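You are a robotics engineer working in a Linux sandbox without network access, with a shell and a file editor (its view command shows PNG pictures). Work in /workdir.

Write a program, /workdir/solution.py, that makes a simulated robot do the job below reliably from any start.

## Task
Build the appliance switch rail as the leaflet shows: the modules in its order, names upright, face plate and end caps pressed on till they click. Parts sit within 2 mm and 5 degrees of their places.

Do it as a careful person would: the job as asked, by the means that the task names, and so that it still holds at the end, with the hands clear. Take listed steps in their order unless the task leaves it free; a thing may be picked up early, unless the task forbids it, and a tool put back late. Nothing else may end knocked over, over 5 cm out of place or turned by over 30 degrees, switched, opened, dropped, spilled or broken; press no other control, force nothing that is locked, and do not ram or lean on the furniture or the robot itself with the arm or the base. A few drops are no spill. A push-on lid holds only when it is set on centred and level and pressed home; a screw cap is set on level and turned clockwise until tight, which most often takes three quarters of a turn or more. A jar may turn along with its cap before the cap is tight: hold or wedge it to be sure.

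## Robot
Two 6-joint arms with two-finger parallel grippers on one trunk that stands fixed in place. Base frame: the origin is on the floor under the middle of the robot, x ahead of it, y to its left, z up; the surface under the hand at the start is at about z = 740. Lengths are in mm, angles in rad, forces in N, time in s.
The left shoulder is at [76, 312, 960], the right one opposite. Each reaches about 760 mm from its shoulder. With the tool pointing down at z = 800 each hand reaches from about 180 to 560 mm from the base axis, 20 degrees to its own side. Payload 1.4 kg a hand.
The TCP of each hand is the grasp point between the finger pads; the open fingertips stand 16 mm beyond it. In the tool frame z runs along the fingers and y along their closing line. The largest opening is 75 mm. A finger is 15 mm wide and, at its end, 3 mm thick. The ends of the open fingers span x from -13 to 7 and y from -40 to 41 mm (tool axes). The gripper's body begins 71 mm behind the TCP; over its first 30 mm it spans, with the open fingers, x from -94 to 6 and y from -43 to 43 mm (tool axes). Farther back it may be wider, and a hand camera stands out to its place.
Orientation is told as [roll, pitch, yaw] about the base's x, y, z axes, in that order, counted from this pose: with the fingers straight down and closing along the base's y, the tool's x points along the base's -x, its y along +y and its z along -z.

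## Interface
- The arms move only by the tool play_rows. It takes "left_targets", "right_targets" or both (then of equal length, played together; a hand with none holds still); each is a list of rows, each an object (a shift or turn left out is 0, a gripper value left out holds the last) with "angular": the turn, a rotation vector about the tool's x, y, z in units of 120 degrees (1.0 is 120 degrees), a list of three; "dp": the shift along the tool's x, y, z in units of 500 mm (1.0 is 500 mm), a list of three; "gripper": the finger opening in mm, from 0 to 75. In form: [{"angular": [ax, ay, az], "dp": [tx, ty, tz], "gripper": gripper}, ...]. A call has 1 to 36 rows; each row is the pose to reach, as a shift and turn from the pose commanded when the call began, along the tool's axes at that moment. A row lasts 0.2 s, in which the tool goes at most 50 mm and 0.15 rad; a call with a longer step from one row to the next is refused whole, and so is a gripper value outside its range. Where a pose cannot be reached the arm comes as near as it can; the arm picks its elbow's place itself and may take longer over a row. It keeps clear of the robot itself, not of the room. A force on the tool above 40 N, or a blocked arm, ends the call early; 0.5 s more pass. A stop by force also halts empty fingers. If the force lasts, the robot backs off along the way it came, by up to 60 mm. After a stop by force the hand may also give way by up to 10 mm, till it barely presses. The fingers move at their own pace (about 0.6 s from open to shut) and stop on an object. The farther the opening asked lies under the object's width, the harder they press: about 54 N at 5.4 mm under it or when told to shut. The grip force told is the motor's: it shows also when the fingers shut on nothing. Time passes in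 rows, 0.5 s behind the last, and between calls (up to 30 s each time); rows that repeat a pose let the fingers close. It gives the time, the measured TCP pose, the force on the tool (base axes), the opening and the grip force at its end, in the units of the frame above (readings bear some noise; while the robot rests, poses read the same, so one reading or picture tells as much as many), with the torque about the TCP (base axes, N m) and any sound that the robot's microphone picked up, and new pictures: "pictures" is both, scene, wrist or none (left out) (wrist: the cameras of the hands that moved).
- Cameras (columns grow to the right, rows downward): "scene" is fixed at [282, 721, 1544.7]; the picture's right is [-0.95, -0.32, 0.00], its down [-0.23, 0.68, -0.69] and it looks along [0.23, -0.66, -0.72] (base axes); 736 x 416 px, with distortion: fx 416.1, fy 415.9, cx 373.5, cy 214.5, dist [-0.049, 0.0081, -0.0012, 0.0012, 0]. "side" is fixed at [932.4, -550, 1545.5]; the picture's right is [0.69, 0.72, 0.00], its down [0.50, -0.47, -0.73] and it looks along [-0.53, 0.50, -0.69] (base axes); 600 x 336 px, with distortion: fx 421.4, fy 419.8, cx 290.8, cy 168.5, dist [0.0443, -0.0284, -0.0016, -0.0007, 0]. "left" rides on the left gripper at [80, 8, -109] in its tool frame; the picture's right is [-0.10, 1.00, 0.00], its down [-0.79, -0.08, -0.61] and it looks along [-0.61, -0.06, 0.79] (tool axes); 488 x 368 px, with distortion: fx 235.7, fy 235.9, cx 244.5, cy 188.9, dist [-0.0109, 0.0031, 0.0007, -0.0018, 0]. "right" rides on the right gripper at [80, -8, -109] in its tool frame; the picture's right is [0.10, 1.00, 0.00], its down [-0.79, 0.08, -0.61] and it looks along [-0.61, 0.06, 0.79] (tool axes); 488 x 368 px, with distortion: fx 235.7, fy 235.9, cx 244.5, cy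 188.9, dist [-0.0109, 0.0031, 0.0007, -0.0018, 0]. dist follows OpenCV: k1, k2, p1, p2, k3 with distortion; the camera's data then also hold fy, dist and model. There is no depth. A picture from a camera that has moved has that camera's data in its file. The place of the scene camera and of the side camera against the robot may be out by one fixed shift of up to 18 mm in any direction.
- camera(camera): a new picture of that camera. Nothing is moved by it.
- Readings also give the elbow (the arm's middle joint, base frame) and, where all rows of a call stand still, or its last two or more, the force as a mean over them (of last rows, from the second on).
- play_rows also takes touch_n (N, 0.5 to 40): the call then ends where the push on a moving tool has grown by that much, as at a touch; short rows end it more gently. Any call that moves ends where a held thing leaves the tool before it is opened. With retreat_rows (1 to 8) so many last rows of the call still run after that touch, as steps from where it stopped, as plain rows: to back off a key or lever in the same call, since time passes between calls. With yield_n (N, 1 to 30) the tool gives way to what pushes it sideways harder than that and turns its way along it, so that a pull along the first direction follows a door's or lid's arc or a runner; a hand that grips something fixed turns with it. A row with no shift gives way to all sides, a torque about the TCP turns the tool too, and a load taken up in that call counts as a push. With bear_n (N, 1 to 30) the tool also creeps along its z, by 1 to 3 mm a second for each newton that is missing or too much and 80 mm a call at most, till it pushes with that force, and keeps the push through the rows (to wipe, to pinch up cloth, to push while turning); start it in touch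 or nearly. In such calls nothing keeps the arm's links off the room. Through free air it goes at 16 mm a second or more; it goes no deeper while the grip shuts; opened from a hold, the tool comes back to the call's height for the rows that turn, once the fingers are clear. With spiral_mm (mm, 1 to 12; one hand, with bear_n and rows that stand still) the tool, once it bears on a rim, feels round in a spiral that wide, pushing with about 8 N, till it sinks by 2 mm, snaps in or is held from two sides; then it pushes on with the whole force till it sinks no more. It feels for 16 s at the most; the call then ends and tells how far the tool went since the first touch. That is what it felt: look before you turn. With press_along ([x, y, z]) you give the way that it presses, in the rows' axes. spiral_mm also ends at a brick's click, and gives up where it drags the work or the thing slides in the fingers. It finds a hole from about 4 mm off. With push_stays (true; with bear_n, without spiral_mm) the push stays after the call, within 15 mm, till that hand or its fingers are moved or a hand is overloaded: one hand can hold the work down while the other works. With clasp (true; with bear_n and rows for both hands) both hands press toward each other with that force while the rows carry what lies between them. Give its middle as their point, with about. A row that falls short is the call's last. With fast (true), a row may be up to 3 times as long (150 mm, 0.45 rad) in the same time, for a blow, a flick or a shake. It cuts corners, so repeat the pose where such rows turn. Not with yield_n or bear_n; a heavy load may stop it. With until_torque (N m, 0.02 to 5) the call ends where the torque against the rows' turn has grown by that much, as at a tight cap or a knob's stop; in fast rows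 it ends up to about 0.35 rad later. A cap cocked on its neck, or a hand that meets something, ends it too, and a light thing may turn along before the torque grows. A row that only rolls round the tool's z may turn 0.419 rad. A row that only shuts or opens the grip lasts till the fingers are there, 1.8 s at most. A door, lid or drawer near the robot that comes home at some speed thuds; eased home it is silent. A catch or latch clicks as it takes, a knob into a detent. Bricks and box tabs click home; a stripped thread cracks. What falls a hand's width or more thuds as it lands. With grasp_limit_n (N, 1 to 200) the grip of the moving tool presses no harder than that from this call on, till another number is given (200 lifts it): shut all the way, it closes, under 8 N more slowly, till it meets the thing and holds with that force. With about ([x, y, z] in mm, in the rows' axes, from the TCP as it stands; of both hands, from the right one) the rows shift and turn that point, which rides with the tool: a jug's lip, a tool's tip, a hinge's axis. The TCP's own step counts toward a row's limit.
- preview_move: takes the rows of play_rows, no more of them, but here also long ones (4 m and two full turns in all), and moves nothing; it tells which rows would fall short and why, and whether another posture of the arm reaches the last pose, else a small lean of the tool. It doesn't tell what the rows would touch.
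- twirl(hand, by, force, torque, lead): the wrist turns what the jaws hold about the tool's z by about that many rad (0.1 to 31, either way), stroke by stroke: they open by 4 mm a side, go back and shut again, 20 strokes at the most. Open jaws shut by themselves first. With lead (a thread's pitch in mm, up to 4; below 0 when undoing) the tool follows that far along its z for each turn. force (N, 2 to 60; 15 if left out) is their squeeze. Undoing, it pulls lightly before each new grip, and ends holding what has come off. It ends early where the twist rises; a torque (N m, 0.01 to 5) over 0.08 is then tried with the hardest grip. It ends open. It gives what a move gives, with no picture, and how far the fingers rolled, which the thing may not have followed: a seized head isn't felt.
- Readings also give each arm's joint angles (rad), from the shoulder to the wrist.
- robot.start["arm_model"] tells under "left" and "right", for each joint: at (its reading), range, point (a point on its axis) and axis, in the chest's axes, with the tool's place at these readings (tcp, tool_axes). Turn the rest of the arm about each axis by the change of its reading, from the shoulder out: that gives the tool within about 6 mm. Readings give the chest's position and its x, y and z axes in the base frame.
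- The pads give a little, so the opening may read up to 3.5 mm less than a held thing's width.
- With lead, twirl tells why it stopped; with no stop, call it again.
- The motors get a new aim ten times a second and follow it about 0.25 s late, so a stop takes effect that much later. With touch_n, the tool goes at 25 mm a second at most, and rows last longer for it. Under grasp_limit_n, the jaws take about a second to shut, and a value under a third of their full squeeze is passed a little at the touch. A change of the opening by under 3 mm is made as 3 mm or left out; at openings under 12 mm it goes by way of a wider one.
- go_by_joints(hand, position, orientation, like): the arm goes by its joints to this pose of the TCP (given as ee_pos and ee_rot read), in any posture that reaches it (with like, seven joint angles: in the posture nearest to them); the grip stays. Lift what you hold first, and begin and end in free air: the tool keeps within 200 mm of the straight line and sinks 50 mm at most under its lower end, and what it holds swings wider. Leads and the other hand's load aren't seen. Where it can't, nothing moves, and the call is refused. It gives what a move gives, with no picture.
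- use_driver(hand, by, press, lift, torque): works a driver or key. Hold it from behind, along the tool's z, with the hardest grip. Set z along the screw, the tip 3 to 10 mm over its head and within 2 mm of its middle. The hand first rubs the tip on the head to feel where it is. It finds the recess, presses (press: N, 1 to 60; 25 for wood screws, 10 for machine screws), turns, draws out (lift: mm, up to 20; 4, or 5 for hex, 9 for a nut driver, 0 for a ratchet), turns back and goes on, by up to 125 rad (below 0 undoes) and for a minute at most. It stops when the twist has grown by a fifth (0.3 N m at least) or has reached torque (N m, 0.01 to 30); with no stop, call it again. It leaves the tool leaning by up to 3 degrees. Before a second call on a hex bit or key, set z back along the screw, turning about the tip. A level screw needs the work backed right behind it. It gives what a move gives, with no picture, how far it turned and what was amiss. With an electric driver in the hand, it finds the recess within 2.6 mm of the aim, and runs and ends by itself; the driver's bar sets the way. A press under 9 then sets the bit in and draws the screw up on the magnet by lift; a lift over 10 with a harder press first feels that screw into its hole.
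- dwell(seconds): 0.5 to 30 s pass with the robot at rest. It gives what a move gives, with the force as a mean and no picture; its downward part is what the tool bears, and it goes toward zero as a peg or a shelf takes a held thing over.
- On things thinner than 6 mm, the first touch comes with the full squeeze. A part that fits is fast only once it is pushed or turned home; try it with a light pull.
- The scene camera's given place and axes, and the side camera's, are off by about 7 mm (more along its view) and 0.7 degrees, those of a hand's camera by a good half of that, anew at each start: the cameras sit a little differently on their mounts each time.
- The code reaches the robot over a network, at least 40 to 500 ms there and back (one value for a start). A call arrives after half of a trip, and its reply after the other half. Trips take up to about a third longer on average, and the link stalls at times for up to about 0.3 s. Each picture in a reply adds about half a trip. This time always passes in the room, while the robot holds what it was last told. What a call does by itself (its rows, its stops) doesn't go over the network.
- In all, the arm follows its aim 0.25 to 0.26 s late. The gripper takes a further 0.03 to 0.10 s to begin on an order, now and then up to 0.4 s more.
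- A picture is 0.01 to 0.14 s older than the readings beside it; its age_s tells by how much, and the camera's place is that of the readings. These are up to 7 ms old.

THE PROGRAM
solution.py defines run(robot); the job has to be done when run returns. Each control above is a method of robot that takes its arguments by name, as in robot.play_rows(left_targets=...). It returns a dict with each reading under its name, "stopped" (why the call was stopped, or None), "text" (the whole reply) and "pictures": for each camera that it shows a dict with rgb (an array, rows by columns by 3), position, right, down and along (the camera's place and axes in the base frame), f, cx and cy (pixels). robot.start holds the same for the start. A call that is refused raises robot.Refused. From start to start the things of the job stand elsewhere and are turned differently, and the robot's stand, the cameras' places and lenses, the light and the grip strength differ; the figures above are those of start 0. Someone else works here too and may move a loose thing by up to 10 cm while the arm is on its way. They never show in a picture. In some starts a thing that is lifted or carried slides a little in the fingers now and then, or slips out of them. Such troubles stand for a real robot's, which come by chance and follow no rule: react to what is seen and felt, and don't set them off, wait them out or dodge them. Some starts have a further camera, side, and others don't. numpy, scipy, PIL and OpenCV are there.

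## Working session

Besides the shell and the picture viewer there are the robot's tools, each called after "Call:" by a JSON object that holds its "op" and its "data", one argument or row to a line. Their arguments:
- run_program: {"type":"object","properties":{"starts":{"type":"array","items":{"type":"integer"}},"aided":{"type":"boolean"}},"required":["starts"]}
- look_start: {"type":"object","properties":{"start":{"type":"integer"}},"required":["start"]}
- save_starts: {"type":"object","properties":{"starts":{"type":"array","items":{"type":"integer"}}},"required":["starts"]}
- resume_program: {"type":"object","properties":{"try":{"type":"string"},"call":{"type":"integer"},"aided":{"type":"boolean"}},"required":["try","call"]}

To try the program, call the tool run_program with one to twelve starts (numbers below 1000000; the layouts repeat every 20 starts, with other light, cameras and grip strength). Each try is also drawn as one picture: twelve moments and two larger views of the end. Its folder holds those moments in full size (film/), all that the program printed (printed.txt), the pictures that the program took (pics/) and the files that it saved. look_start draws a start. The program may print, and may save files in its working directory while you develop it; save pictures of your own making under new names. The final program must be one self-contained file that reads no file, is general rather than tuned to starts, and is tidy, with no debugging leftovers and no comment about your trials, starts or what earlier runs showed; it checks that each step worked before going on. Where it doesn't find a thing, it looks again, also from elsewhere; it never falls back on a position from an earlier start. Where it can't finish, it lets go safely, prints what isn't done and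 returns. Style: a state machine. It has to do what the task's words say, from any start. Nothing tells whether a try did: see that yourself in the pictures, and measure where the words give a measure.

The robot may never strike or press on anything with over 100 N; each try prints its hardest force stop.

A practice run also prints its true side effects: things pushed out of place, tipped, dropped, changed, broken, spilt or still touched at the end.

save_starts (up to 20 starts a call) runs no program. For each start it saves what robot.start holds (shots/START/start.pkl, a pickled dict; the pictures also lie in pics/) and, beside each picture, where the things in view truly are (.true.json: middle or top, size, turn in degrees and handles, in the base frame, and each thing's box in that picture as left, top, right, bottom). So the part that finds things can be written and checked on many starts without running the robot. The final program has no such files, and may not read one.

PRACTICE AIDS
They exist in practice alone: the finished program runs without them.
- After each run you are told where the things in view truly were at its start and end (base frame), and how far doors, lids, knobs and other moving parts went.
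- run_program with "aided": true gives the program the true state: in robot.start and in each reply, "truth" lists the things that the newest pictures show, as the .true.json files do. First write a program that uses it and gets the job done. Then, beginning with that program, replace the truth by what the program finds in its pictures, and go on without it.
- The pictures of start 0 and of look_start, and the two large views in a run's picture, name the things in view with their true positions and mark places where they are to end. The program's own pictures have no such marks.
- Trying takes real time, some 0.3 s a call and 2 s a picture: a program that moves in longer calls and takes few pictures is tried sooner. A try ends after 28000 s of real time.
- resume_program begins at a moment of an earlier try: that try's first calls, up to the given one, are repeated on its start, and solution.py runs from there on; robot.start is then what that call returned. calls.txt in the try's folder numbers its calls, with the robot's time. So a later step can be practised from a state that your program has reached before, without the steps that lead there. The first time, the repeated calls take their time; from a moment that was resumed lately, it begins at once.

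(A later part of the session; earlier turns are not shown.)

```bash
cd /workdir; cat src/f_find.py src/g_plan.py src/h_hand.py
```

```text
# --------------------------------------------------------------------------- finding things


def find_board(view):
    """The board's pose from a fixed camera, and how well its outline fits, from 0 to 1."""
    step, half, band = 5.0, (500.0, 800.0), 20.0
    best = 0.0, None
    wood = view.wood()
    xs, ys = (np.abs(np.arange(-h - band, h + band + 1, step)) - h for h in BOARD_HALF)
    beyond = np.maximum(xs[:, None], ys[None])
    inner, outer = (beyond < 0) & (beyond >= -band), beyond > 0
    template = (inner / inner.sum() - outer / outer.sum()).astype(np.float32)
    for yaw in np.arange(-90, 90, 1.0):
        plane = shift(500, 0, BOARD_Z) @ turn(Z, yaw)
        flat, shown = view.flatten(plane, half, step, wood)
        _, fit, _, (column, row) = cv2.minMaxLoc(cv2.matchTemplate(flat * shown, template, cv2.TM_CCORR))
        if fit > best[0]:
            best = fit, plane @ shift(*(np.array([row, column]) * step + BOARD_HALF + band - half))
    return best


# Colours as log(red / green), log(blue / green) and a share of log(green), against pale grey.
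TINTS = {"red": (1.07, -0.2, -0.4), "yellow": (0.2, -1.0, -0.05), "green": (-0.58, -0.64, -0.18),
         "blue": (-0.3, 0.55, -0.24), "pale": (0.02, -0.03, 0.0), "dark": (0.0, 0.02, -0.27),
         "wood": (0.13, -0.23, -0.04), "brown": (0.17, -0.24, -0.4)}


def tint(rgb):
    red, green, blue = np.moveaxis(np.log(np.asarray(rgb, np.float32) + 3), -1, 0)
    return np.stack([red - green, blue - green, 0.3 * green], -1)


def colours_at(view, points):
    return view.sample(view.project(points)[None], view.rgb)[0].astype(float)


def colour_of(view, part, parts):
    """Name of the colour that the part's faces have in the picture; the board's wood sets the white."""
    index, shape = view.visible(part, parts), part.shape
    rays = carry(inverse(part.world), view.T[:3, 3]) - shape.points[index]
    normals = shape.normals[index]
    facing = np.einsum("nkj,nj->nk", normals, rays) > 0.3 * np.linalg.norm(rays, axis=1, keepdims=True)
    if part.kind == "cap":
        facing &= normals[..., 2] > 0.9
    inside = (shape.points[index, None] - 2.5 * normals[:, ::-1])[facing]
    if len(inside) < 10 or view.wood_colour is None:
        return None
    seen = tint(np.median(colours_at(view, carry(part.world, inside)), axis=0)) - tint(view.wood_colour) + TINTS["wood"]
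    name = min(TINTS, key=lambda name: np.linalg.norm(seen - TINTS[name]))
    # The black caps gleam on top, and the pale modules are dark in the shade.
    return {("cap", "pale"): "dark", ("module", "dark"): "pale"}.get((part.kind, name), name)


def likely_places(view, shape, rest, plane, half, count):
    """Poses on a patch of the plane in which the shape's top outline fits the picture, best first."""
    step, pad = 1.5, int(shape.radius / 3) + 1
    points, along = carry(rest, shape.points), shape.along @ rest[:3, :3].T
    top = ((shape.normals @ rest[2, :3]).max(1) > 0.9) & (np.abs(along[:, 2]) < 0.2)
    top &= points[:, 2] > points[top, 2].max() - 7
    some = np.random.default_rng(0).permutation(np.flatnonzero(top))[:100]
    points, along = points[some], along[some]
    flat, shown = view.flatten(plane @ shift(z=np.median(points[:, 2])), half, step, view.image)
    maps = [cv2.dilate(np.where(shown, strength, np.float32(0.1)), np.ones((3, 3)))[::2, ::2] for strength in edge_strengths(flat)]
    rows, columns = maps[0].shape
    maps = np.pad(np.array(maps), ((0, 0), (pad, pad), (pad, pad)), constant_values=0.1)
    best, best_yaw = np.zeros((2, rows, columns), np.float32)
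    turned = 180 if np.allclose(rest[:3, :3], np.diag(np.diag(rest)[:3])) else 360
    for yaw in np.arange(-turned / 2, turned / 2, np.degrees(3 / shape.radius)):
        R = turn(Z, yaw)[:3, :3]
        cells = np.round((points @ R.T)[:, :2] / (2 * step)).astype(int) + pad
        directions = direction_of((along @ R.T)[:, :2] * (1, -1))
        fit = sum(maps[k, row:row + rows, column:column + columns] for k, (row, column) in zip(directions, cells))
        best_yaw[fit > best] = yaw
        best = np.maximum(best, fit)
    peaks = np.argwhere(best == cv2.dilate(best, np.ones((3, 3))))
    peaks = peaks[np.argsort(-best[tuple(peaks.T)])[:count]]
    return [plane @ shift(*(peak * 2 * step - half)) @ turn(Z, best_yaw[tuple(peak)]) @ rest for peak in peaks]


def fit_part(view, part, parts, high):
    """Shifts the part till its edges fit the picture, and returns how well they do, from 0 to 1."""
    M = adjoint(inverse(view.T) @ pose(carry(part.T, part.shape.centre)))
    cov = M @ spread6(2.0, high, 0.1, np.degrees(2.5 / part.shape.radius)) @ M.T
    part.T = view.T @ from_twist(view.search([part], parts, cov, 300)) @ inverse(view.T) @ part.T
    index = view.visible(part, parts)
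    if len(index) < 0.25 * len(part.shape.points):
        return 0.0
    _, uv, normal, _ = view.edges(inverse(view.T) @ part.T, part.shape.points[index], part.shape.along[index])
    offset, weight = view.find_edges(uv, normal, 1.1)
    good = weight * (np.abs(offset) < 1)
    if part.shape.radius < 100:
        return good.mean()
    stretch = np.digitize(part.shape.points[index, 1], (-100, 100))
    return np.mean([(good[stretch == k].sum() + 1) / ((stretch == k).sum() + 4) for k in range(3)])


def overlap(a, b, margin):
    """Whether two parts, seen from above, come within the margin of each other."""
    rectangles = []
    for part in (a, b):
        centre, (width, length), angle = cv2.minAreaRect(carry(part.world, part.shape.points)[:, :2].astype(np.float32))
        rectangles.append((centre, (width + margin, length + margin), angle))
    return cv2.rotatedRectangleIntersection(*rectangles)[0] != cv2.INTERSECT_NONE


def candidates(view, kind, rest, plane, half, parts, high):
    """Parts of this kind that the picture may show on a patch of the plane, each with its match."""
    found = []
    for T in likely_places(view, SHAPES[kind], rest, plane, half, 10 if kind in LONG else 60):
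        part = Part(kind, T)
        if not any(overlap(part, other, 8 if other.kind in LONG else -6) for other in parts):
            part.match = fit_part(view, part, parts + [part], high)
            if part.match > 0.4:
                part.colour = colour_of(view, part, parts + [part])
                found.append(part)
    return found


def gland_side(views, trough):
    """1 if the black gland is at the trough's +y end, else -1."""
    darkness = []
    for end in (1, -1):
        points = carry(trough.T, [(x, end * y, 20) for x in (-3, 0, 3) for y in (156, 160, 164)])
        shown = [view for view in views if view.clear(view.project(points)).all()]
        darkness.append(np.median([np.median(colours_at(view, points)) for view in shown]))
    return 1 if darkness[0] < darkness[1] else -1


def upside_down(view, module):
    """Whether a coloured module shows its white window, which belongs above the name, on its -x side."""
    def whiteness(side):
        points = [(side * x, y, MODULE_HIGH) for x in (8.5, 9.5, 10.5) for y in (-3, -1, 1, 3)]
        return np.median(colours_at(view, carry(module.T, points)).min(1))

    return whiteness(-1) > 1.25 * whiteness(1)


def read_leaflet(view):
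    """What goes into each slot, from the gland on, by the drawing from above; None if it isn't seen."""
    rgb = cv2.GaussianBlur(view.rgb, (0, 0), 1.0)
    shade = tint(rgb) - tint(cv2.morphologyEx(cv2.GaussianBlur(rgb, (0, 0), 1.5), cv2.MORPH_CLOSE, np.ones((31, 31))))
    ink = -shade[..., 2] / 0.3
    smooth = cv2.GaussianBlur(ink, (0, 0), 2.0)
    blots = np.argwhere((smooth == cv2.dilate(smooth, np.ones((7, 7)))) & (smooth > 0.6) & (view.mask == 0))[:, ::-1]
    hues = np.array([TINTS[name][:2] for name in COLOURS])
    hues /= np.linalg.norm(hues, axis=1, keepdims=True)
    black = [(x, y) for x in (-12, 0, 12) for y in (CAP_Y, -CAP_Y)]
    paper = [(x, y) for x in (-47, 47) for y in np.linspace(-CAP_Y, CAP_Y, 9)]
    best = 0.15, None
    for (a, b), perspective in product(permutations(blots, 2), (-0.06, -0.03, 0, 0.03, 0.06)):
        if not 55 < np.linalg.norm(a - b) < 170:
            continue

        def at(image, points):
            x, y = np.transpose(points) / CAP_Y
            y, half = (y + perspective) / (1 + perspective * y), (a - b) / 2
            return view.sample(((a + b) / 2 + np.outer(y, half) + np.outer(x, (half[1], -half[0])))[None], image)[0]

        gland, beyond = at(ink, [(0, 161), (0, -168)])
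        if at(ink, black).min() < 0.5 or at(ink, paper).max() > 0.3 or gland < beyond + 0.3:
            continue
        strength = at(shade, [(0, y) for y in SLOT_Y])[:, :2] @ hues.T
        slots = dict(zip(strength.argmax(0), COLOURS))
        clarity = strength.max(0).min() - np.abs(np.delete(strength, list(slots), 0)).max()
        if len(slots) == 4 and clarity > best[0]:
            best = clarity, [slots.get(slot, "pale") for slot in range(8)]
    return best[1]
# --------------------------------------------------------------------------- choosing grasps

# For each kind: the fingertips' place, the hand's yaw, its tilts in order of liking (degrees),
# the part's width there and the opening. All are for the left hand; the right one is its mirror image.
FITTING = {"grid": ((1, 0, 7), 0, (31, 34, 37), 61.1, 75),
           "module": ((0, 0, 35), -90, (10, 5, 14, 0, 18, 21), 30, 46),
           "plate": ((0, 0, 3.5), -90, (12, 16, 20), 54, 70),
           "cap": ((0, 0, 14.5), -90, (15, 10, 5, 20), 53, 70)}
CARRYING = {"grid": ((1, 56, 7), 0, (33, 36, 39), 61.1, 75),
            "module": ((0, 0, 35), 0, (15, 25, 35), 21, 37),
            "plate": ((-2, 103, 9.5), 0, (33, 36, 39), 43.85, 58),
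            "cap": ((0, 0, 16), 0, (15, 25, 35), 23, 39)}
AMPLE, SCANT = 0.85, 0.48


def raised(T, height):
    return shift(z=height) @ T


class Grasp:
    """Where an arm's tool stands in a part's frame, and how wide the part is there."""

    def __init__(self, arm, tip, yaw, tilt, width, opening, cost):
        self.arm, self.tip, self.width, self.opening, self.cost = arm, np.array(tip, float), width, opening, cost
        self.T = pose(tip) @ pointing(yaw, tilt) @ pose(-FINGER_TIP)

    def ease(self, T):
        """How easily the arm holds a part so at the pose T."""
        return min(AMPLE, self.arm.ease(raised(T @ self.T, 10)))

    def free(self, T, others):
        """Whether the open hand keeps off the other parts while the part has the pose T."""
        points = carry(T @ self.T, hand_points(self.opening))
        for other in others:
            local = carry(inverse(other.world), points)
            if np.any(np.all((local > other.shape.low - 1.5) & (local < other.shape.high + 1.5), axis=1)):
                return False
        return True


def hand_points(opening):
    """Points on the fingers, the gripper's body and the camera, in the tool frame."""
    points = list(product((-94, -70, -45, -20, 6), (-43, -20, 0, 20, 43), (-71, -101)))
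    points += product((70, 95), (-25, 0, 25), (-97, -121))
    for z, share, side in product((16.3, 10, 3, -5, -15, -30, -45), np.linspace(0, 1, 5), (1, -1)):
        back, thick = -5.3 - 0.88 * (16.3 - z), np.interp(z, (-53, -11, 16.3), (25, 7.4, 3))
        points.append((6 + share * (back - 6), side * (opening / 2 + thick + share * (3 - thick)), z))
    return points


def grasps(table, kind, arms, turned=0):
    tip, yaw, tilts, width, opening = table[kind]
    return [Grasp(arm, carry(turn(Z, turned), np.multiply(tip, (1, arm.sign, 1))), yaw * arm.sign + turned, tilt, width, opening, 0.025 * rank)
            for arm in arms for rank, tilt in enumerate(tilts)]


class Plan:
    """A part, how to grip it, and where to stand it if it can't go straight to its seat."""

    def __init__(self, merit, part, grasp, spot=None):
        self.merit, self.part, self.grasp, self.spot = merit, part, grasp, spot


def direct_plans(part, seat, arms, others):
    for grasp in grasps(FITTING, part.kind, arms):
        ease = min(grasp.ease(part.T), grasp.ease(seat))
        if ease > SCANT and grasp.free(part.T, others):
            yield Plan(ease - grasp.cost, part, grasp)


def free_spots(part, others, board):
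    """Poses in which the part can stand on the table in front of the board."""
    places = product((170, -170), (0,)) if part.kind in LONG else product((-55, 0, 55, -120, 120), range(-135, 181, 45))
    spots = [board.T @ shift(-BOARD_HALF[0] - 53, y, TABLE_Z - BOARD_Z) @ turn(Z, yaw) for y, yaw in places]
    return [spot for spot in spots if not any(overlap(Part(part.kind, spot), other, 15) for other in others)]


def relay_plans(part, seat, arms, others, board):
    """Ways to stand the part on a free spot, such that it can be fitted from there."""
    def usable(choice, T):
        eases = [(grasp.ease(T), grasp) for grasp in choice if grasp.free(T, others)]
        return [(ease, grasp) for ease, grasp in eases if ease > STRAIGHTEST_ELBOW]

    firsts = usable([grasp for table in (FITTING, CARRYING) for turned in (0, 180) for grasp in grasps(table, part.kind, arms, turned)], part.T)
    seconds = [grasp for grasp in grasps(FITTING, part.kind, arms) if grasp.ease(seat) > SCANT]
    for spot in free_spots(part, others, board):
        onward = max((ease - grasp.cost for ease, grasp in usable(seconds, spot)), default=0)
        if onward > EASY:
            distance, angle = gap(part.T, spot)
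            for ease, grasp in firsts:
                ease = min(ease, grasp.ease(spot))
                if ease > STRAIGHTEST_ELBOW and grasp.free(spot, others):
                    yield Plan(ease + onward - grasp.cost - distance / 5000 - angle / 1000, part, grasp, spot)


# --------------------------------------------------------------------------- handling

FAINT_MATCH = 0.5


def travel(arm, goal, height, grip=None):
    """Goes to goal by way of the given height of the TCP."""
    def over(T):
        return arm.eased(raised(T, max(0.0, height - T[2, 3])))

    waypoints = [over(T) for T in (arm.tool, goal) if T[2, 3] < height - 3]
    if arm.held and arm.tool[2, 3] < height - 30:
        waypoints.insert(0, arm.eased(raised(arm.tool, 14)))
    if np.linalg.norm(arm.tool[:2, 3] - goal[:2, 3]) < 10 and gap(arm.tool, goal)[1] < 15:
        waypoints = []
    arm.move(*waypoints, arm.eased(goal), grip=grip)


def back_off(arm, height=35):
    arm.move(arm.eased(raised(arm.tool, height)), pace=14)
    arm.settle()


def home_in(arm, goal, tolerance, part):
    """Moves and looks till the tool is at goal(), which each look may change."""
    for _ in range(4):
        arm.move(goal(), pace=14)
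        view = arm.look()
        if part.match < FAINT_MATCH:
            raise Lost(part)
        distance, angle = gap(arm.tool, goal())
        if distance < tolerance and angle < 1.5:
            break
    if distance > tolerance + 2.5:
        raise Trouble(f"the {arm.side} hand doesn't get into place with the {part.name}")
    return view


def approach(arm, part, grasp):
    """Brings the open hand over a part and returns the picture from there."""
    travel(arm, raised(part.T @ grasp.T, 35), 860, grip=grasp.opening)
    view = arm.look()
    if part.match < FAINT_MATCH:
        raise Lost(part)
    if gap(arm.tool, raised(part.T @ grasp.T, 35))[0] > 5:
        view = home_in(arm, lambda: arm.eased(raised(part.T @ grasp.T, 25)), 3.0, part)
    return view


def take(arm, part, grasp):
    """Lowers the hand onto a part and grips it."""
    home_in(arm, lambda: part.T @ grasp.T, 2.2, part)
    arm.grip(0)
    if abs(arm.opening - grasp.width + 1) > 3.5:
        raise Trouble(f"the fingers didn't close on the {part.name}")
    held = inverse(arm.tool) @ part.T
    closing = held[:3, :3] @ grasp.T[:3, 1]
    middle = carry(held, grasp.tip)
    part.T = shift(y=-middle[1]) @ about(middle, pose(R=rotation(np.cross(closing, Y)))) @ held
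    part.holder, arm.held, arm.clicked = arm, part, False
    arm.belief.enter(part, in_grip(part, 0.4, 0.6, 0.4, 0.8))


def bring(arm, T, clearance):
    """Carries the held part to the pose T, its underside at the height clearance on the way."""
    part = arm.held
    travel(arm, T @ inverse(part.T), clearance + arm.tool[2, 3] - part.world[2, 3])
    arm.belief.loosen(part, in_grip(part, 0.1, 0.8, 0.2, 1.2))
    arm.look()


def hover(arm, goal, tolerance):
    """Holds the part at goal() over the rail, and makes sure that the rail is there."""
    part = arm.held
    home_in(arm, lambda: goal() @ inverse(part.T), tolerance, part)
    rail = [other for other in arm.belief.parts if other.kind == "trough" or other.base]
    if mean_match(rail) < FAINT_MATCH:
        raise Lost(next(other for other in rail if not other.base))


def let_go(arm, opening, rest):
    """Opens the fingers and backs off; the part stays on a level support at the height of the pose rest."""
    part, now = arm.held, arm.held.world
    part.T, part.holder, arm.held = shift(now[0, 3], now[1, 3], rest[2, 3]) @ turn(Z, heading(now)), None, None
    arm.belief.enter(part, spread6(1.0, 0.2, 0.1, np.degrees(0.7 / part.shape.radius)))
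    arm.grip(opening)
    back_off(arm)
    arm.look()


def lead_part(arm, stages, pushed=(0, 0, 0)):
    """Leads the held part through (pose, force, rows) stages."""
    part = arm.held
    start, pushed = part.world, np.asarray(pushed, float)
    poses, forces = [], []
    for T, force, rows in stages:
        for share in np.arange(1, rows + 1) / rows:
            now = blend(start, T, share)
            poses.append(now @ inverse(part.T))
            push = pushed + (force - pushed) * share
            forces.append(np.r_[push, np.cross(carry(poses[-1], FINGER_TIP) - poses[-1][:3, 3], push)])
        start, pushed = T, force
    arm.follow(poses, forces)


def cornered(mouth, corner, back, height, roll, pitch):
    """A part's pose with its corner lowest, drawn back from the mouth's corner by (x, y) mm."""
    side = np.sign(corner)
    lean = turn(Y, side[0] * roll) @ turn(X, -side[1] * pitch)
    return mouth @ shift(-side[0] * back[0], -side[1] * back[1], height) @ about(corner, lean)


def set_down(arm, T, opening):
    """Stands the held part on the table."""
    part = arm.held
    bring(arm, raised(T, 15), 825)
    lead_part(arm, [(raised(T, 2), 0 * Z, 3), (raised(T, -2), -1.5 * Z, 3), (raised(T, -2), -1.5 * Z, 1)])
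    lead_part(arm, [(part.world, 0 * Z, 2)])
    let_go(arm, opening, T)


def fit_grid(arm, seat, end):
    """Dips one corner of the grid into the trough, draws it against the walls and levels it."""
    corner = np.array([23.5, 125 * arm.sign, 0])

    def at(back, height, roll, pitch):
        return cornered(seat() @ shift(z=GRID_SINK), corner, back, height, roll, pitch)

    bring(arm, at((4, 5), 30, 0, 0), 810)
    hover(arm, lambda: at((4, 5), 5, 8, 1.2), 2.0)
    across, along = (seat()[:3, :3] * np.sign(corner)).T[:2]
    lead_part(arm, [(at((4, 5), -5, 8, 1.2), -1.5 * Z, 5), (at((4, 0), -5, 8, 1.2), 4 * along - 1.5 * Z, 5),
                    (at((4, 0), -5, 8, -0.3), 4 * along - 2 * Z, 4), (at((0, 0), -5, 8, 0), 3 * (across + along) - 2 * Z, 5),
                    (at((0, 0), -6, 0, 0), 3 * (across + along - Z), 5), (seat(), -7 * Z, 4), (seat(), -Z, 4)])


def fit_module(arm, seat, end):
    """Dips one corner of the module into its window, draws it into the window's corner and levels it."""
    corner = np.array([-17.6, 10.7 * arm.sign, 0])

    def at(back, height, roll, pitch):
        return cornered(seat() @ shift(z=MODULE_SINK), corner, (back, back), height, roll, pitch)

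    bring(arm, at(4.5, 24, 6, 9), 822)
    hover(arm, lambda: at(4.5, 5, 6, 9), 1.8)
    inward = seat()[:3, :3] @ np.sign(corner)
    lead_part(arm, [(at(4.5, -4, 6, 9), -1.5 * Z, 4), (at(4, -4, 6, 9), -2 * Z, 1), (at(0, -5, 6, 9), 2.5 * inward - 2 * Z, 5),
                    (at(0, -8, 4, 6), 2 * inward - 2 * Z, 3), (at(0, -12, 0, 0), inward - 2 * Z, 3),
                    (seat(), -2 * Z, 4), (seat(), -6 * Z, 2), (seat(), -Z, 3)])


def fit_plate(arm, seat, end):
    """Leans the plate so that the near edges of its windows slip down beside the modules' heads first."""
    def at(back, height, roll):
        return seat() @ shift(-back, 0, 12.2 + height) @ about((-15.7, 0, 11.5), turn(Y, -roll))

    bring(arm, at(2.5, 22, 8), 822)
    hover(arm, lambda: at(2.5, 4, 8), 1.2)
    across, along = seat()[:3, :2].T
    touching = at(2.5, -3, 8)
    lead_part(arm, [(at(2.5, -2, 8), -Z, 4), (touching, 2.5 * along - 2 * Z, 3), (touching, -2.5 * along - 2 * Z, 6),
                    (touching, 2.5 * along - 2 * Z, 6), (touching, -2 * Z, 3), (at(0, -4, 8), 3 * across - 2 * Z, 5),
                    (at(0, -6, 0), 2 * across - 3 * Z, 5), (seat(), -3 * Z, 4)])


def fit_cap(arm, seat, end):
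    """Stands the cap on its pins and zigzags it along the face plate's end till they drop into their holes."""
    def at(back, out, height):
        return seat() @ shift(back, out * end, PIN_LONG + height)

    bring(arm, at(4, 1.5, 20), 822)
    hover(arm, lambda: at(4, 1.5, 5), 2.0)
    across, outward = seat()[:3, 0], end * seat()[:3, 1]
    zigzag = [(at(back, 1.75 * side - 0.25, -3), 2 * side * outward - 0.7 * across - 2.5 * Z, 4)
              for back, side in zip(range(4, -5, -1), cycle((-1, 1)))]
    lead_part(arm, [(at(4, 1.5, -2), -Z, 4), *zigzag, (at(0, 0, -5), -2.5 * Z, 4), (at(0, 0, -9), -3 * Z, 4)])


def press_home(arm):
    """Pushes the held part down till it clicks, then eases off."""
    part, pushed = arm.held, -18 * Z
    lead_part(arm, [(part.world, pushed, 8), (part.world, pushed, 2)], -3 * Z)
    if not arm.clicked:
        arm.bear(29)
        pushed = -25 * Z
    lead_part(arm, [(part.world, 0 * Z, 6), (part.world, 0 * Z, 1)], pushed)
```

```bash
cd /workdir; cat src/i_job.py; cat devlib.py; cat lg.sh
```

```text
# --------------------------------------------------------------------------- the job

FIT = {"grid": fit_grid, "module": fit_module, "plate": fit_plate, "cap": fit_cap}
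SEAT_Z = {"grid": TROUGH_HIGH - GRID_SINK, "module": TROUGH_HIGH - GRID_SINK + GRID_HIGH - MODULE_SINK,
          "plate": TROUGH_HIGH, "cap": TROUGH_HIGH - PIN_LONG}
# For each kind, long ones first: the least match that counts as found, and the height of its rack on the board.
FINDING = {"trough": (0.74, 0), "grid": (0.62, 8), "plate": (0.66, 8), "module": (0.46, 0), "cap": (0.75, 2)}
# Places of the TCP in the board's frame, y toward the arm's own side, and the hand's tilt in degrees.
OVERVIEW = (-150, 20, 175, 24)
VIEWPOINTS = [(-165, 250, 200, 24), (-110, 300, 150, 22), OVERVIEW]
MORE_VIEWPOINTS = [(-70, 340, 140, 24), (-120, 170, 150, 20), (-90, 0, 150, 28), (-200, 100, 170, 12), (-200, 330, 170, 12)]
LEAFLET_VIEWS = [("left", -20), ("right", -80), ("left", 40), ("left", -60), ("left", 100), ("right", -150), ("left", 170)]
MOST_SETBACKS = 10


class GiveUp(Exception):
    """The job can't be finished."""


class Step:
    """A part of some kind and colour that belongs at y along the trough."""

    def __init__(self, kind, colour, y=0.0):
        self.kind, self.colour, self.y = kind, colour, y
        self.name, self.place = name_of(kind, colour), shift(0, y, SEAT_Z[kind])


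class Job:
    """The state machine: each state is a method that returns the next state."""

    def __init__(self, robot):
        self.robot, self.belief = robot, Belief()
        self.arms = [Arm(robot, side, self.belief) for side in ("left", "right")]
        self.board = self.plan = self.trouble = self.gland = self.steps = self.last_seen = None
        self.missing, self.setbacks = list(KIT), 0

    def run(self):
        state = self.find_board
        while state:
            try:
                state = state()
            except (Trouble, self.robot.Refused) as trouble:
                print(f"Setback: {trouble}")
                self.trouble = trouble
                self.setbacks += 1
                state = self.recover if self.setbacks <= MOST_SETBACKS else self.give_up
            except GiveUp as reason:
                print(f"Giving up: {reason}")
                state = self.give_up

    # ----- helpers

    @property
    def trough(self):
        return next(part for part in self.belief.parts if part.kind == "trough")

    @property
    def fitted(self):
        return [part for part in self.belief.parts if part.base]

    def others(self, part=None):
        return [other for other in self.belief.parts if other not in (part, self.board)]

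    def seat(self, step):
        return self.trough.T @ step.place

    def park(self, arm):
        rest = shift(330, 330 * arm.sign, 960) @ pointing(0, 0)
        if gap(arm.tool, rest)[0] > 40:
            travel(arm, rest, 900)

    def use(self, arm):
        """Makes room for an arm."""
        if arm is not self.arm:
            self.park(self.arm)
        self.arm = arm
        arm.settle()
        return arm

    def look_from(self, arm, x, y, z, tilt):
        travel(self.use(arm), self.board.T @ shift(x, y * arm.sign, z) @ pointing(0, tilt), 880, grip=None if arm.held else 75)
        return arm.look()

    def discover(self, views, x, y, half, astray):
        """Takes in the missing parts that the pictures show around a place in the board's frame."""
        for kind, (least, rack) in FINDING.items():
            if all(kind != wanted for wanted, _ in self.missing):
                continue
            found = []
            for view, height in product(views, {rack, 0, TABLE_Z - BOARD_Z} if astray else [rack]):
                high = 1.5 if height > 0 else 0.3
                for part in candidates(view, kind, np.eye(4), self.board.T @ shift(x, y, height), half, self.others(), high):
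                    on_board = np.all(np.abs((inverse(self.board.T) @ part.T)[:2, 3]) < BOARD_HALF)
                    if part.match > least and on_board == (height >= 0):
                        found.append((part, high))
            for part, high in sorted(found, key=lambda entry: -entry[0].match):
                if (kind, part.colour) in self.missing and not any(overlap(part, other, -3) for other in self.others()):
                    self.missing.remove((kind, part.colour))
                    self.belief.enter(part, spread6(3.0, high, 0.2, np.degrees(2.5 / part.shape.radius)))
            if kind in LONG and any(kind == wanted for wanted, _ in self.missing):
                break
        self.belief.observe(self.arm, views[-1])
        if self.gland is None and ("trough", "pale") not in self.missing:
            self.gland = gland_side(views, self.trough)

    def lose(self, part):
        self.last_seen = (inverse(self.board.T) @ part.world)[:2, 3]
        if part.holder:
            part.T, part.holder.held, part.holder = part.world, None, None
        self.belief.forget(part)
        self.missing.append((part.kind, part.colour))

    def best_plan(self, step):
        """The best way to bring a fitting part to its seat, or else nearer to it."""
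        parts = [part for part in self.others() if (part.kind, part.colour) == (step.kind, step.colour) and not part.base]
        seat = self.seat(step)
        plans = [plan for part in parts for plan in direct_plans(part, seat, self.arms, self.others(part))]
        plans = plans or [plan for part in parts for plan in relay_plans(part, seat, self.arms, self.others(part), self.board)]
        if not plans:
            raise GiveUp(f"no hand can get at the {step.name}")
        return max(plans, key=lambda plan: plan.merit)

    # ----- states

    def find_board(self):
        pictures = self.robot.start["pictures"]
        for name in ("scene", "side", "scene"):
            if name in pictures:
                fit, T = find_board(View(pictures[name]))
                if fit > 0.35:
                    self.board = Part("board", T)
                    self.belief.anchor(self.board, self.arms, 14, 1.2)
                    return self.survey
                for arm in self.arms:
                    self.park(self.use(arm))
                pictures = {**pictures, **self.robot.camera(camera="scene")["pictures"]}
        raise GiveUp("the board with the kit isn't to be seen")

    def survey(self):
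        views = [self.look_from(arm, *viewpoint) for arm in self.arms[::-1] for viewpoint in VIEWPOINTS]
        self.discover(views, 0, 0, np.add(BOARD_HALF, 10), False)
        return self.choose

    def search(self):
        """Looks for what is missing: first around where it was, then all over."""
        if self.last_seen is not None:
            x, y = self.last_seen
            for dx, dy in ((-40, 0), (-70, 90), (-70, -90), (-130, 0)):
                arm = self.arms[int(y + dy < -30)]
                view = self.look_from(arm, np.clip(x + dx, -240, -50), np.clip(y + dy, -400, 400) * arm.sign, 135, 14)
                self.discover([view], x, y, (170, 170), True)
                if not self.missing:
                    return self.choose
        for viewpoint in MORE_VIEWPOINTS + VIEWPOINTS:
            views = [self.look_from(arm, *viewpoint) for arm in self.arms]
            self.discover(views, -50, 0, np.add(BOARD_HALF, 100), True)
            if not self.missing:
                return self.choose
        raise GiveUp("can't find: " + ", ".join(name_of(*thing) for thing in self.missing))

    def read_leaflet(self):
        for side, y in LEAFLET_VIEWS:
            arm = self.use(self.arms[side == "right"])
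            travel(arm, self.board.T @ shift(100, y, 130) @ pointing(0, 55), 880, grip=75)
            order = read_leaflet(arm.snap())
            if order:
                modules = [Step("module", colour, y * self.gland) for colour, y in zip(order, SLOT_Y)]
                modules.sort(key=lambda step: step.colour not in COLOURS)
                self.steps = [Step("grid", "dark"), *modules, Step("plate", "pale"), Step("cap", "dark", CAP_Y), Step("cap", "dark", -CAP_Y)]
                return self.choose
        raise GiveUp("the leaflet can't be read")

    def choose(self):
        if self.missing:
            return self.search
        if self.steps is None:
            return self.read_leaflet
        if not self.steps:
            return self.inspect
        if self.plan and self.plan.part.holder:
            self.use(self.plan.grasp.arm)
            return self.fit if self.plan.spot is None else self.put_aside
        if not self.fitted:
            # Later the rail would be in the way of a far reach for the face plate.
            self.plan = self.best_plan(next(step for step in self.steps if step.kind == "plate"))
            if self.plan.spot is not None:
                return self.pick
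        self.plan = self.best_plan(self.steps[0])
        return self.pick

    def pick(self):
        part, grasp = self.plan.part, self.plan.grasp
        arm = self.use(grasp.arm)
        view = approach(arm, part, grasp)
        if part.kind == "module":
            if colour_of(view, part, self.belief.parts) in set(COLOURS) - {part.colour}:
                raise Lost(part)
            if part.colour in COLOURS and upside_down(view, Part("module", part.T @ turn(Z, 90 - 90 * self.gland))):
                part.T = part.T @ turn(Z, 180)
                self.belief.enter(part, spread6(1.5, 0.3, 0.2, 2))
                return self.choose
        take(arm, part, grasp)
        return self.fit if self.plan.spot is None else self.put_aside

    def put_aside(self):
        set_down(self.arm, self.plan.spot, self.plan.grasp.opening)
        return self.choose

    def fit(self):
        arm, step, part = self.arm, self.steps[0], self.plan.part
        FIT[step.kind](arm, lambda: self.seat(step), np.sign(step.y))
        arm.look(touching=True)
        off = to_twist(inverse(self.seat(step)) @ part.world)
        if not arm.clicked and (off[2] > (5 if step.kind == "cap" else 4) or np.linalg.norm(off[:2]) > 5):
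            raise Trouble(f"the {step.name} didn't go in")
        return self.press if step.kind in ("plate", "cap") else self.release

    def press(self):
        if not self.arm.clicked:
            press_home(self.arm)
        if not self.arm.clicked:
            raise Trouble(f"the {self.steps[0].name} didn't click")
        return self.release

    def release(self):
        self.belief.loosen(self.trough, spread6(0.5, 0, 0, 0.1))
        let_go(self.arm, 42 if self.steps[0].kind == "module" else self.plan.grasp.opening, self.seat(self.steps[0]))
        return self.check

    def check(self):
        """Makes sure that the part has stayed in its seat, if need be from a second viewpoint."""
        step, part = self.steps[0], self.plan.part

        def seated():
            distance, angle = gap(part.T, self.seat(step))
            return part.match > FAINT_MATCH and distance < 4 and angle < 6

        if not seated():
            self.belief.loosen(part, nudged(part))
            self.look_from(self.arm, *OVERVIEW)
            if not seated() and not self.arm.clicked:
                raise Lost(part)
        self.belief.attach(part, self.trough, self.steps.pop(0).place)
        self.setbacks, self.arm.clicked = 0, False
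        return self.choose

    def inspect(self):
        self.look_from(self.arm, *OVERVIEW)
        doubtful = [part.name for part in self.fitted if part.seen > 20 and part.match < FAINT_MATCH]
        self.park(self.arm)
        print("The rail is built." + (f" Not seen clearly in place: {', '.join(doubtful)}." if doubtful else ""))

    def recover(self):
        """Backs away from what went wrong and takes the work up again."""
        arm, held = self.arm, self.arm.held
        lost, self.trouble = self.trouble.part if isinstance(self.trouble, Lost) else None, None
        if arm.clicked:
            return self.release if held else self.check
        if held and arm.opening < self.plan.grasp.width - 6:
            self.lose(held)
        elif lost and lost.kind == "trough" and self.fitted:
            self.belief.loosen(lost, spread6(8, 0, 0, 2))
        elif lost and lost is not held:
            self.lose(lost)
        elif held and self.setbacks > 1:
            self.belief.loosen(held, nudged(held) / 4)
        if not arm.held and self.plan:
            arm.grip(self.plan.grasp.opening)
        if arm.tool[2, 3] < 870:
            back_off(arm, 40)
        arm.settle()
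        if self.setbacks % 3 == 0:
            self.belief.loosen(arm, np.diag((0.1 * ERROR_SPREAD) ** 2))
            self.look_from(arm, *OVERVIEW)
        return self.choose if self.gland else self.survey

    def give_up(self):
        """Stands a held part on the table, clears the hands and tells what is left."""
        for arm in self.arms:
            try:
                if arm.held:
                    grasp = self.plan.grasp
                    spots = free_spots(arm.held, self.others(arm.held), self.board)
                    set_down(self.use(arm), max(spots, key=grasp.ease, default=arm.held.world), grasp.opening)
                self.park(arm)
            except (Trouble, self.robot.Refused) as trouble:
                print(f"The {arm.side} hand isn't clear: {trouble}")
        left = ["the whole rail"] if self.steps is None else [step.name for step in self.steps]
        print("Not done: " + (", ".join(left) or "the last look"))


def run(robot):
    Job(robot).run()
import pickle,os,time,numpy as np,cv2
from rail import *
import rail,builtins
def print(*a,**k):
    with open('log.txt','a') as fh: builtins.print(*a,**k,file=fh)
if os.getcwd()=='/workdir': print=builtins.print
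np.set_printoptions(precision=1,suppress=True,linewidth=200)
def overlay(view,parts,sc=2):
    im=cv2.resize(cv2.cvtColor((255*(view.rgb/255.)**.7).astype(np.uint8),cv2.COLOR_RGB2BGR),None,fx=sc,fy=sc,interpolation=cv2.INTER_CUBIC)
    for b in parts:
        i=view.visible(b,parts)
        if not len(i):continue
        for u in view.project(carry(b.world,b.shape.points[i])):cv2.circle(im,tuple(np.round(((u+.5)*sc-.5)*16).astype(int)),10,(255,0,255) if b.holder else (0,255,0),-1,cv2.LINE_AA,4)
    return cv2.rotate(im,cv2.ROTATE_180)
def truth_world(B):
    P={}
    def add(n,k,x,y,z,cov):
        P[n]=Part(k,shift(x,y,z));B.enter(P[n],cov)
    add('board','board',568,45,752,spread6(1,.1,.01,.1))
    add('trough','trough',484,45,752,spread6(1,.2,.05,.2));add('grid','grid',571,45,760,spread6(1,.3,.1,.3));add('plate','plate',656,45,760,spread6(1,.3,.1,.3))
    for n,x,y in[('red',493,-225),('fuse1',493,250),('blue',568,415),('fuse2',493,380),('yellow',493,315),('fuse3',568,-325),('green',493,-160),('fuse4',493,-290)]:add(n,'module',x,y,752,spread6(1,.2,.2,1))
    add('capL','cap',493,445,754,spread6(1,.5,.5,1));add('capR','cap',493,-355,754,spread6(1,.5,.5,1))
    return P
def tw(T):
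    t=to_twist(T);return np.r_[t[:3],np.degrees(t[3:])]
class Spy:
    """wraps the robot: counts calls, prints sounds"""
    def __init__(s,robot,n=0): s._r=robot;s.start=robot.start;s.Refused=robot.Refused;s.n=n;s.last=robot.start;s.truth={};pickle.dump(dict(robot.start),open('start.pkl','wb'))
    def __getattr__(s,k):
        if k.startswith('_'): raise AttributeError(k)
        f=getattr(s._r,k)
        def g(**kw):
            r=f(**kw);s.n+=1;s.last=r
            with open('replies.pkl','ab') as fh: pickle.dump((s.n,k,kw,{a:b for a,b in r.items() if a!='pictures'}),fh)
            for t in r.get('truth') or []:
                s.truth[t['name']]=t
            for line in r['text'].split('\n'):
                if 'sound' in line or 'click' in line or 'thud' in line or 'heard' in line: print('   [call',s.n,']',line[:200])
            if r['stopped']:print('   [call',s.n,'] STOPPED',r['stopped'])
            return r
        return g
def save(name,state,arms):
    rb=arms[0].robot;keep=[a.reply for a in arms]
    for a in arms:a.robot=None;a.reply=None
    pickle.dump((rb.n,state),open(f'ck_{name}.pkl','wb'));print('CHECKPOINT',name,'after call',rb.n)
    for a,k in zip(arms,keep):a.robot=rb;a.reply=k
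_look=Arm.look
def look(self,*a,**k):
    before=self.tool.copy();t=time.process_time();view=_look(self,*a,**k);n=self.robot.n
    parts=[p for p in self.belief.parts if p.holder in(None,self)]
    print(f'look {n} {self.side} corr',tw(inverse(before)@self.tool),' '.join(f'{p.name.split()[0] if p.kind=="module" else p.kind}:{p.seen}/{p.match:.2f}' for p in parts if p.seen>15),f'cpu {time.process_time()-t:.1f}')
    cv2.imwrite(f'o{n:03d}.jpg',overlay(view,parts),[cv2.IMWRITE_JPEG_QUALITY,88])
    return view
Arm.look=look
def replies(run):
    out=[];fh=open(f'/workdir/runs/{run}/replies.pkl','rb')
    while True:
        try:out.append(pickle.load(fh))
        except EOFError:return out
def load(robot,path):
    n,state=pickle.load(open('/workdir/runs/'+path,'rb'));robot=Spy(robot,n)
    for a in state[1]:a.robot=robot;a.reply=robot.start
    return robot,state
def tr_(robot,name,near=None):
    ts=[t for t in robot.last.get('truth') or [] if name in t['name']]
    if near is not None and ts: ts=[min(ts,key=lambda t:np.linalg.norm(np.array(t['centre'])-near))]
    return [(t['centre'],t['yaw']+90,t['tilt'],t['foot_top_z']) for t in ts]
class Replay:
    """plays back the replies of a run, whatever is asked"""
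    class Refused(Exception):pass
    def __init__(s,run):
        import glob,json
        s.log=replies(run);s.n=0;s.last=None
        s.start=pickle.load(open('/workdir/runs/%s/start.pkl'%run if os.path.exists('/workdir/runs/%s/start.pkl'%run) else '/workdir/shots/%s/start.pkl'%run.split('start')[1],'rb'))
        s.pics=[f for f in sorted(glob.glob(f'/workdir/runs/{run}/pics/*.png'),key=lambda f:int(f.split('/')[-1].split('_')[0])) if '/000_' not in f]
    def __getattr__(s,k):
        if k.startswith('_'): raise AttributeError(k)
        def g(**kw):
            import json
            n,name,kw0,r=s.log[s.n];s.n+=1;assert name==k,(name,k,n)
            if k=='camera':
                f=s.pics.pop(0);d=json.load(open(f[:-3]+'json'));d['rgb']=cv2.imread(f)[...,::-1].copy();r=dict(r,pictures={kw['camera']:d})
            return r
        return g

class DevJob(Job):
    first='find_board'
    def find_board(s):
        return Job.find_board(s) if s.first=='find_board' else getattr(s,s.first)
def _wrap(name):
    f=getattr(Job,name)
    def g(s):
        rb=s.robot;t=time.process_time()
        if name=='choose' and rb.n:
            keep=[a.reply for a in s.arms];s.robot=None
            for a in s.arms:a.robot=a.reply=None
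            tr,s.trouble=s.trouble,None
            pickle.dump((rb.n,s),open(f'ck{rb.n:03d}.pkl','wb'));s.robot=rb;s.trouble=tr
            for a,k in zip(s.arms,keep):a.robot=rb;a.reply=k
        print(f'## {name} call {rb.n} t={rb.last.get("time_s")}', s.steps[0].name if s.steps else '')
        if name=='recover':print('   TROUBLE',s.trouble)
        if name in('release','press','recover') and s.arm.held and s.steps:print('   off',tw(inverse(s.seat(s.steps[0]))@s.arm.held.world),'clicked',s.arm.clicked,'open',s.arm.opening)
        r=f(s)
        if name=='choose' and r==s.pick:
            p=s.plan;print(f'   plan {p.part.name} {p.grasp.arm.side} merit {p.merit:.2f} cost {p.grasp.cost:.3f} at',tw(inverse(s.board.T)@p.part.T)+(568,45,752,0,0,0),'' if p.spot is None else tw(inverse(s.board.T)@p.spot)+(568,45,752,0,0,0),f'cpu {time.process_time()-t:.1f}')
        if name in('survey','search'):print('   missing',s.missing,'gland',s.gland,[(p.name,(tw(inverse(s.board.T)@p.T)+(568,45,752,0,0,0))[[0,1,2,5]].round().tolist(),round(float(p.match),2)) for p in s.others() if p not in s.fitted],f'cpu {time.process_time()-t:.1f}')
        return r
    g.__name__=name;return g
for _n in'survey search read_leaflet choose pick put_aside fit press release inspect recover give_up'.split():setattr(DevJob,_n,_wrap(_n))
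def dev_run(robot,ck=None):
    if ck:
        n,job=pickle.load(open('/workdir/runs/'+ck,'rb'));robot=Spy(robot,n);job.robot=robot;job.first='choose'
        for a in job.arms:a.robot=robot;a.reply=robot.start
    else:job=DevJob(Spy(robot))
    job.run()
_check=Job.check
def check(s):
    step,part=s.steps[0],s.plan.part
    print('   after',tw(inverse(s.seat(step))@part.T),part.seen,round(float(part.match),2));return _check(s)
DevJob.check=check
_inspect=DevJob.inspect
def inspect(s):
    r=_inspect(s)
    print('   final',' '.join(f'{p.name[:3]}:{p.seen}/{p.match:.2f}' for p in s.fitted))
    return r
DevJob.inspect=inspect

# ---- event record for offline re-filtering
EV=dict(list=None,quiet=0,file=None)
def ev(*e):
    if EV['quiet']:return
    if EV['list'] is not None:EV['list'].append(e)
    elif os.getcwd()!='/workdir':
        with open('events.pkl','ab') as fh:pickle.dump(e,fh)
def armstate(a):return a.side,a.q.copy(),a.slack.copy(),a.load.copy(),a.opening
def pid(p):
    if not hasattr(p,'uid'):p.uid=int(time.time()*1e6)%10**12+id(p)%997
    return p.uid
_l2=Arm.look
def look(self,*a,**k):
    EV['quiet']+=1
    try:v=_l2(self,*a,**k)
    finally:EV['quiet']-=1
    pic=dict(rgb=cv2.imencode('.png',v.rgb)[1],f=v.focal[0],fy=v.focal[1],cx=v.centre[0]+.5,cy=v.centre[1]+.5,dist=v.dist)
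    job=EV.get('job');ev('look',self.robot.n,armstate(self),pic,bool(k.get('touching')),(job.steps[0].kind,job.steps[0].y) if job and job.steps else None)
    return v
Arm.look=look
_enter,_loosen,_forget=Belief.enter,Belief.loosen,Belief.forget
def enter(s,t,cov):
    import sys
    who=sys._getframe(1).f_code.co_name;job=EV.get('job')
    if isinstance(t,Part) and job:ev('enter',who,pid(t),t.kind,t.colour,t.T.copy(),cov,armstate(job.arm),job.plan and (job.plan.grasp.T,job.plan.grasp.tip),job.steps[0].y if job.plan and job.plan.spot is None else None)
    _enter(s,t,cov)
def loosen(s,t,cov):
    import sys
    if isinstance(t,Part):ev('loosen',sys._getframe(1).f_code.co_name,pid(t),cov)
    _loosen(s,t,cov)
Belief.enter,Belief.loosen=enter,loosen
_run=Job.run
def jobrun(s):EV['job']=s;_run(s)
Job.run=jobrun
def events(run):
    out=[];fh=open(f'/workdir/runs/{run}/events.pkl','rb')
    while True:
        try:out.append(pickle.load(fh))
        except EOFError:return out
#!/bin/sh
# compact log: lg.sh run [from-call to-call]
grep -v "^look\|^RES\|start \[\|spiral" runs/$1/log.txt | sed -E 's/ cpu [0-9.]+//; s/t=None//; s/merit [0-9.]+ cost//' | cut -c1-${2:-150}
```

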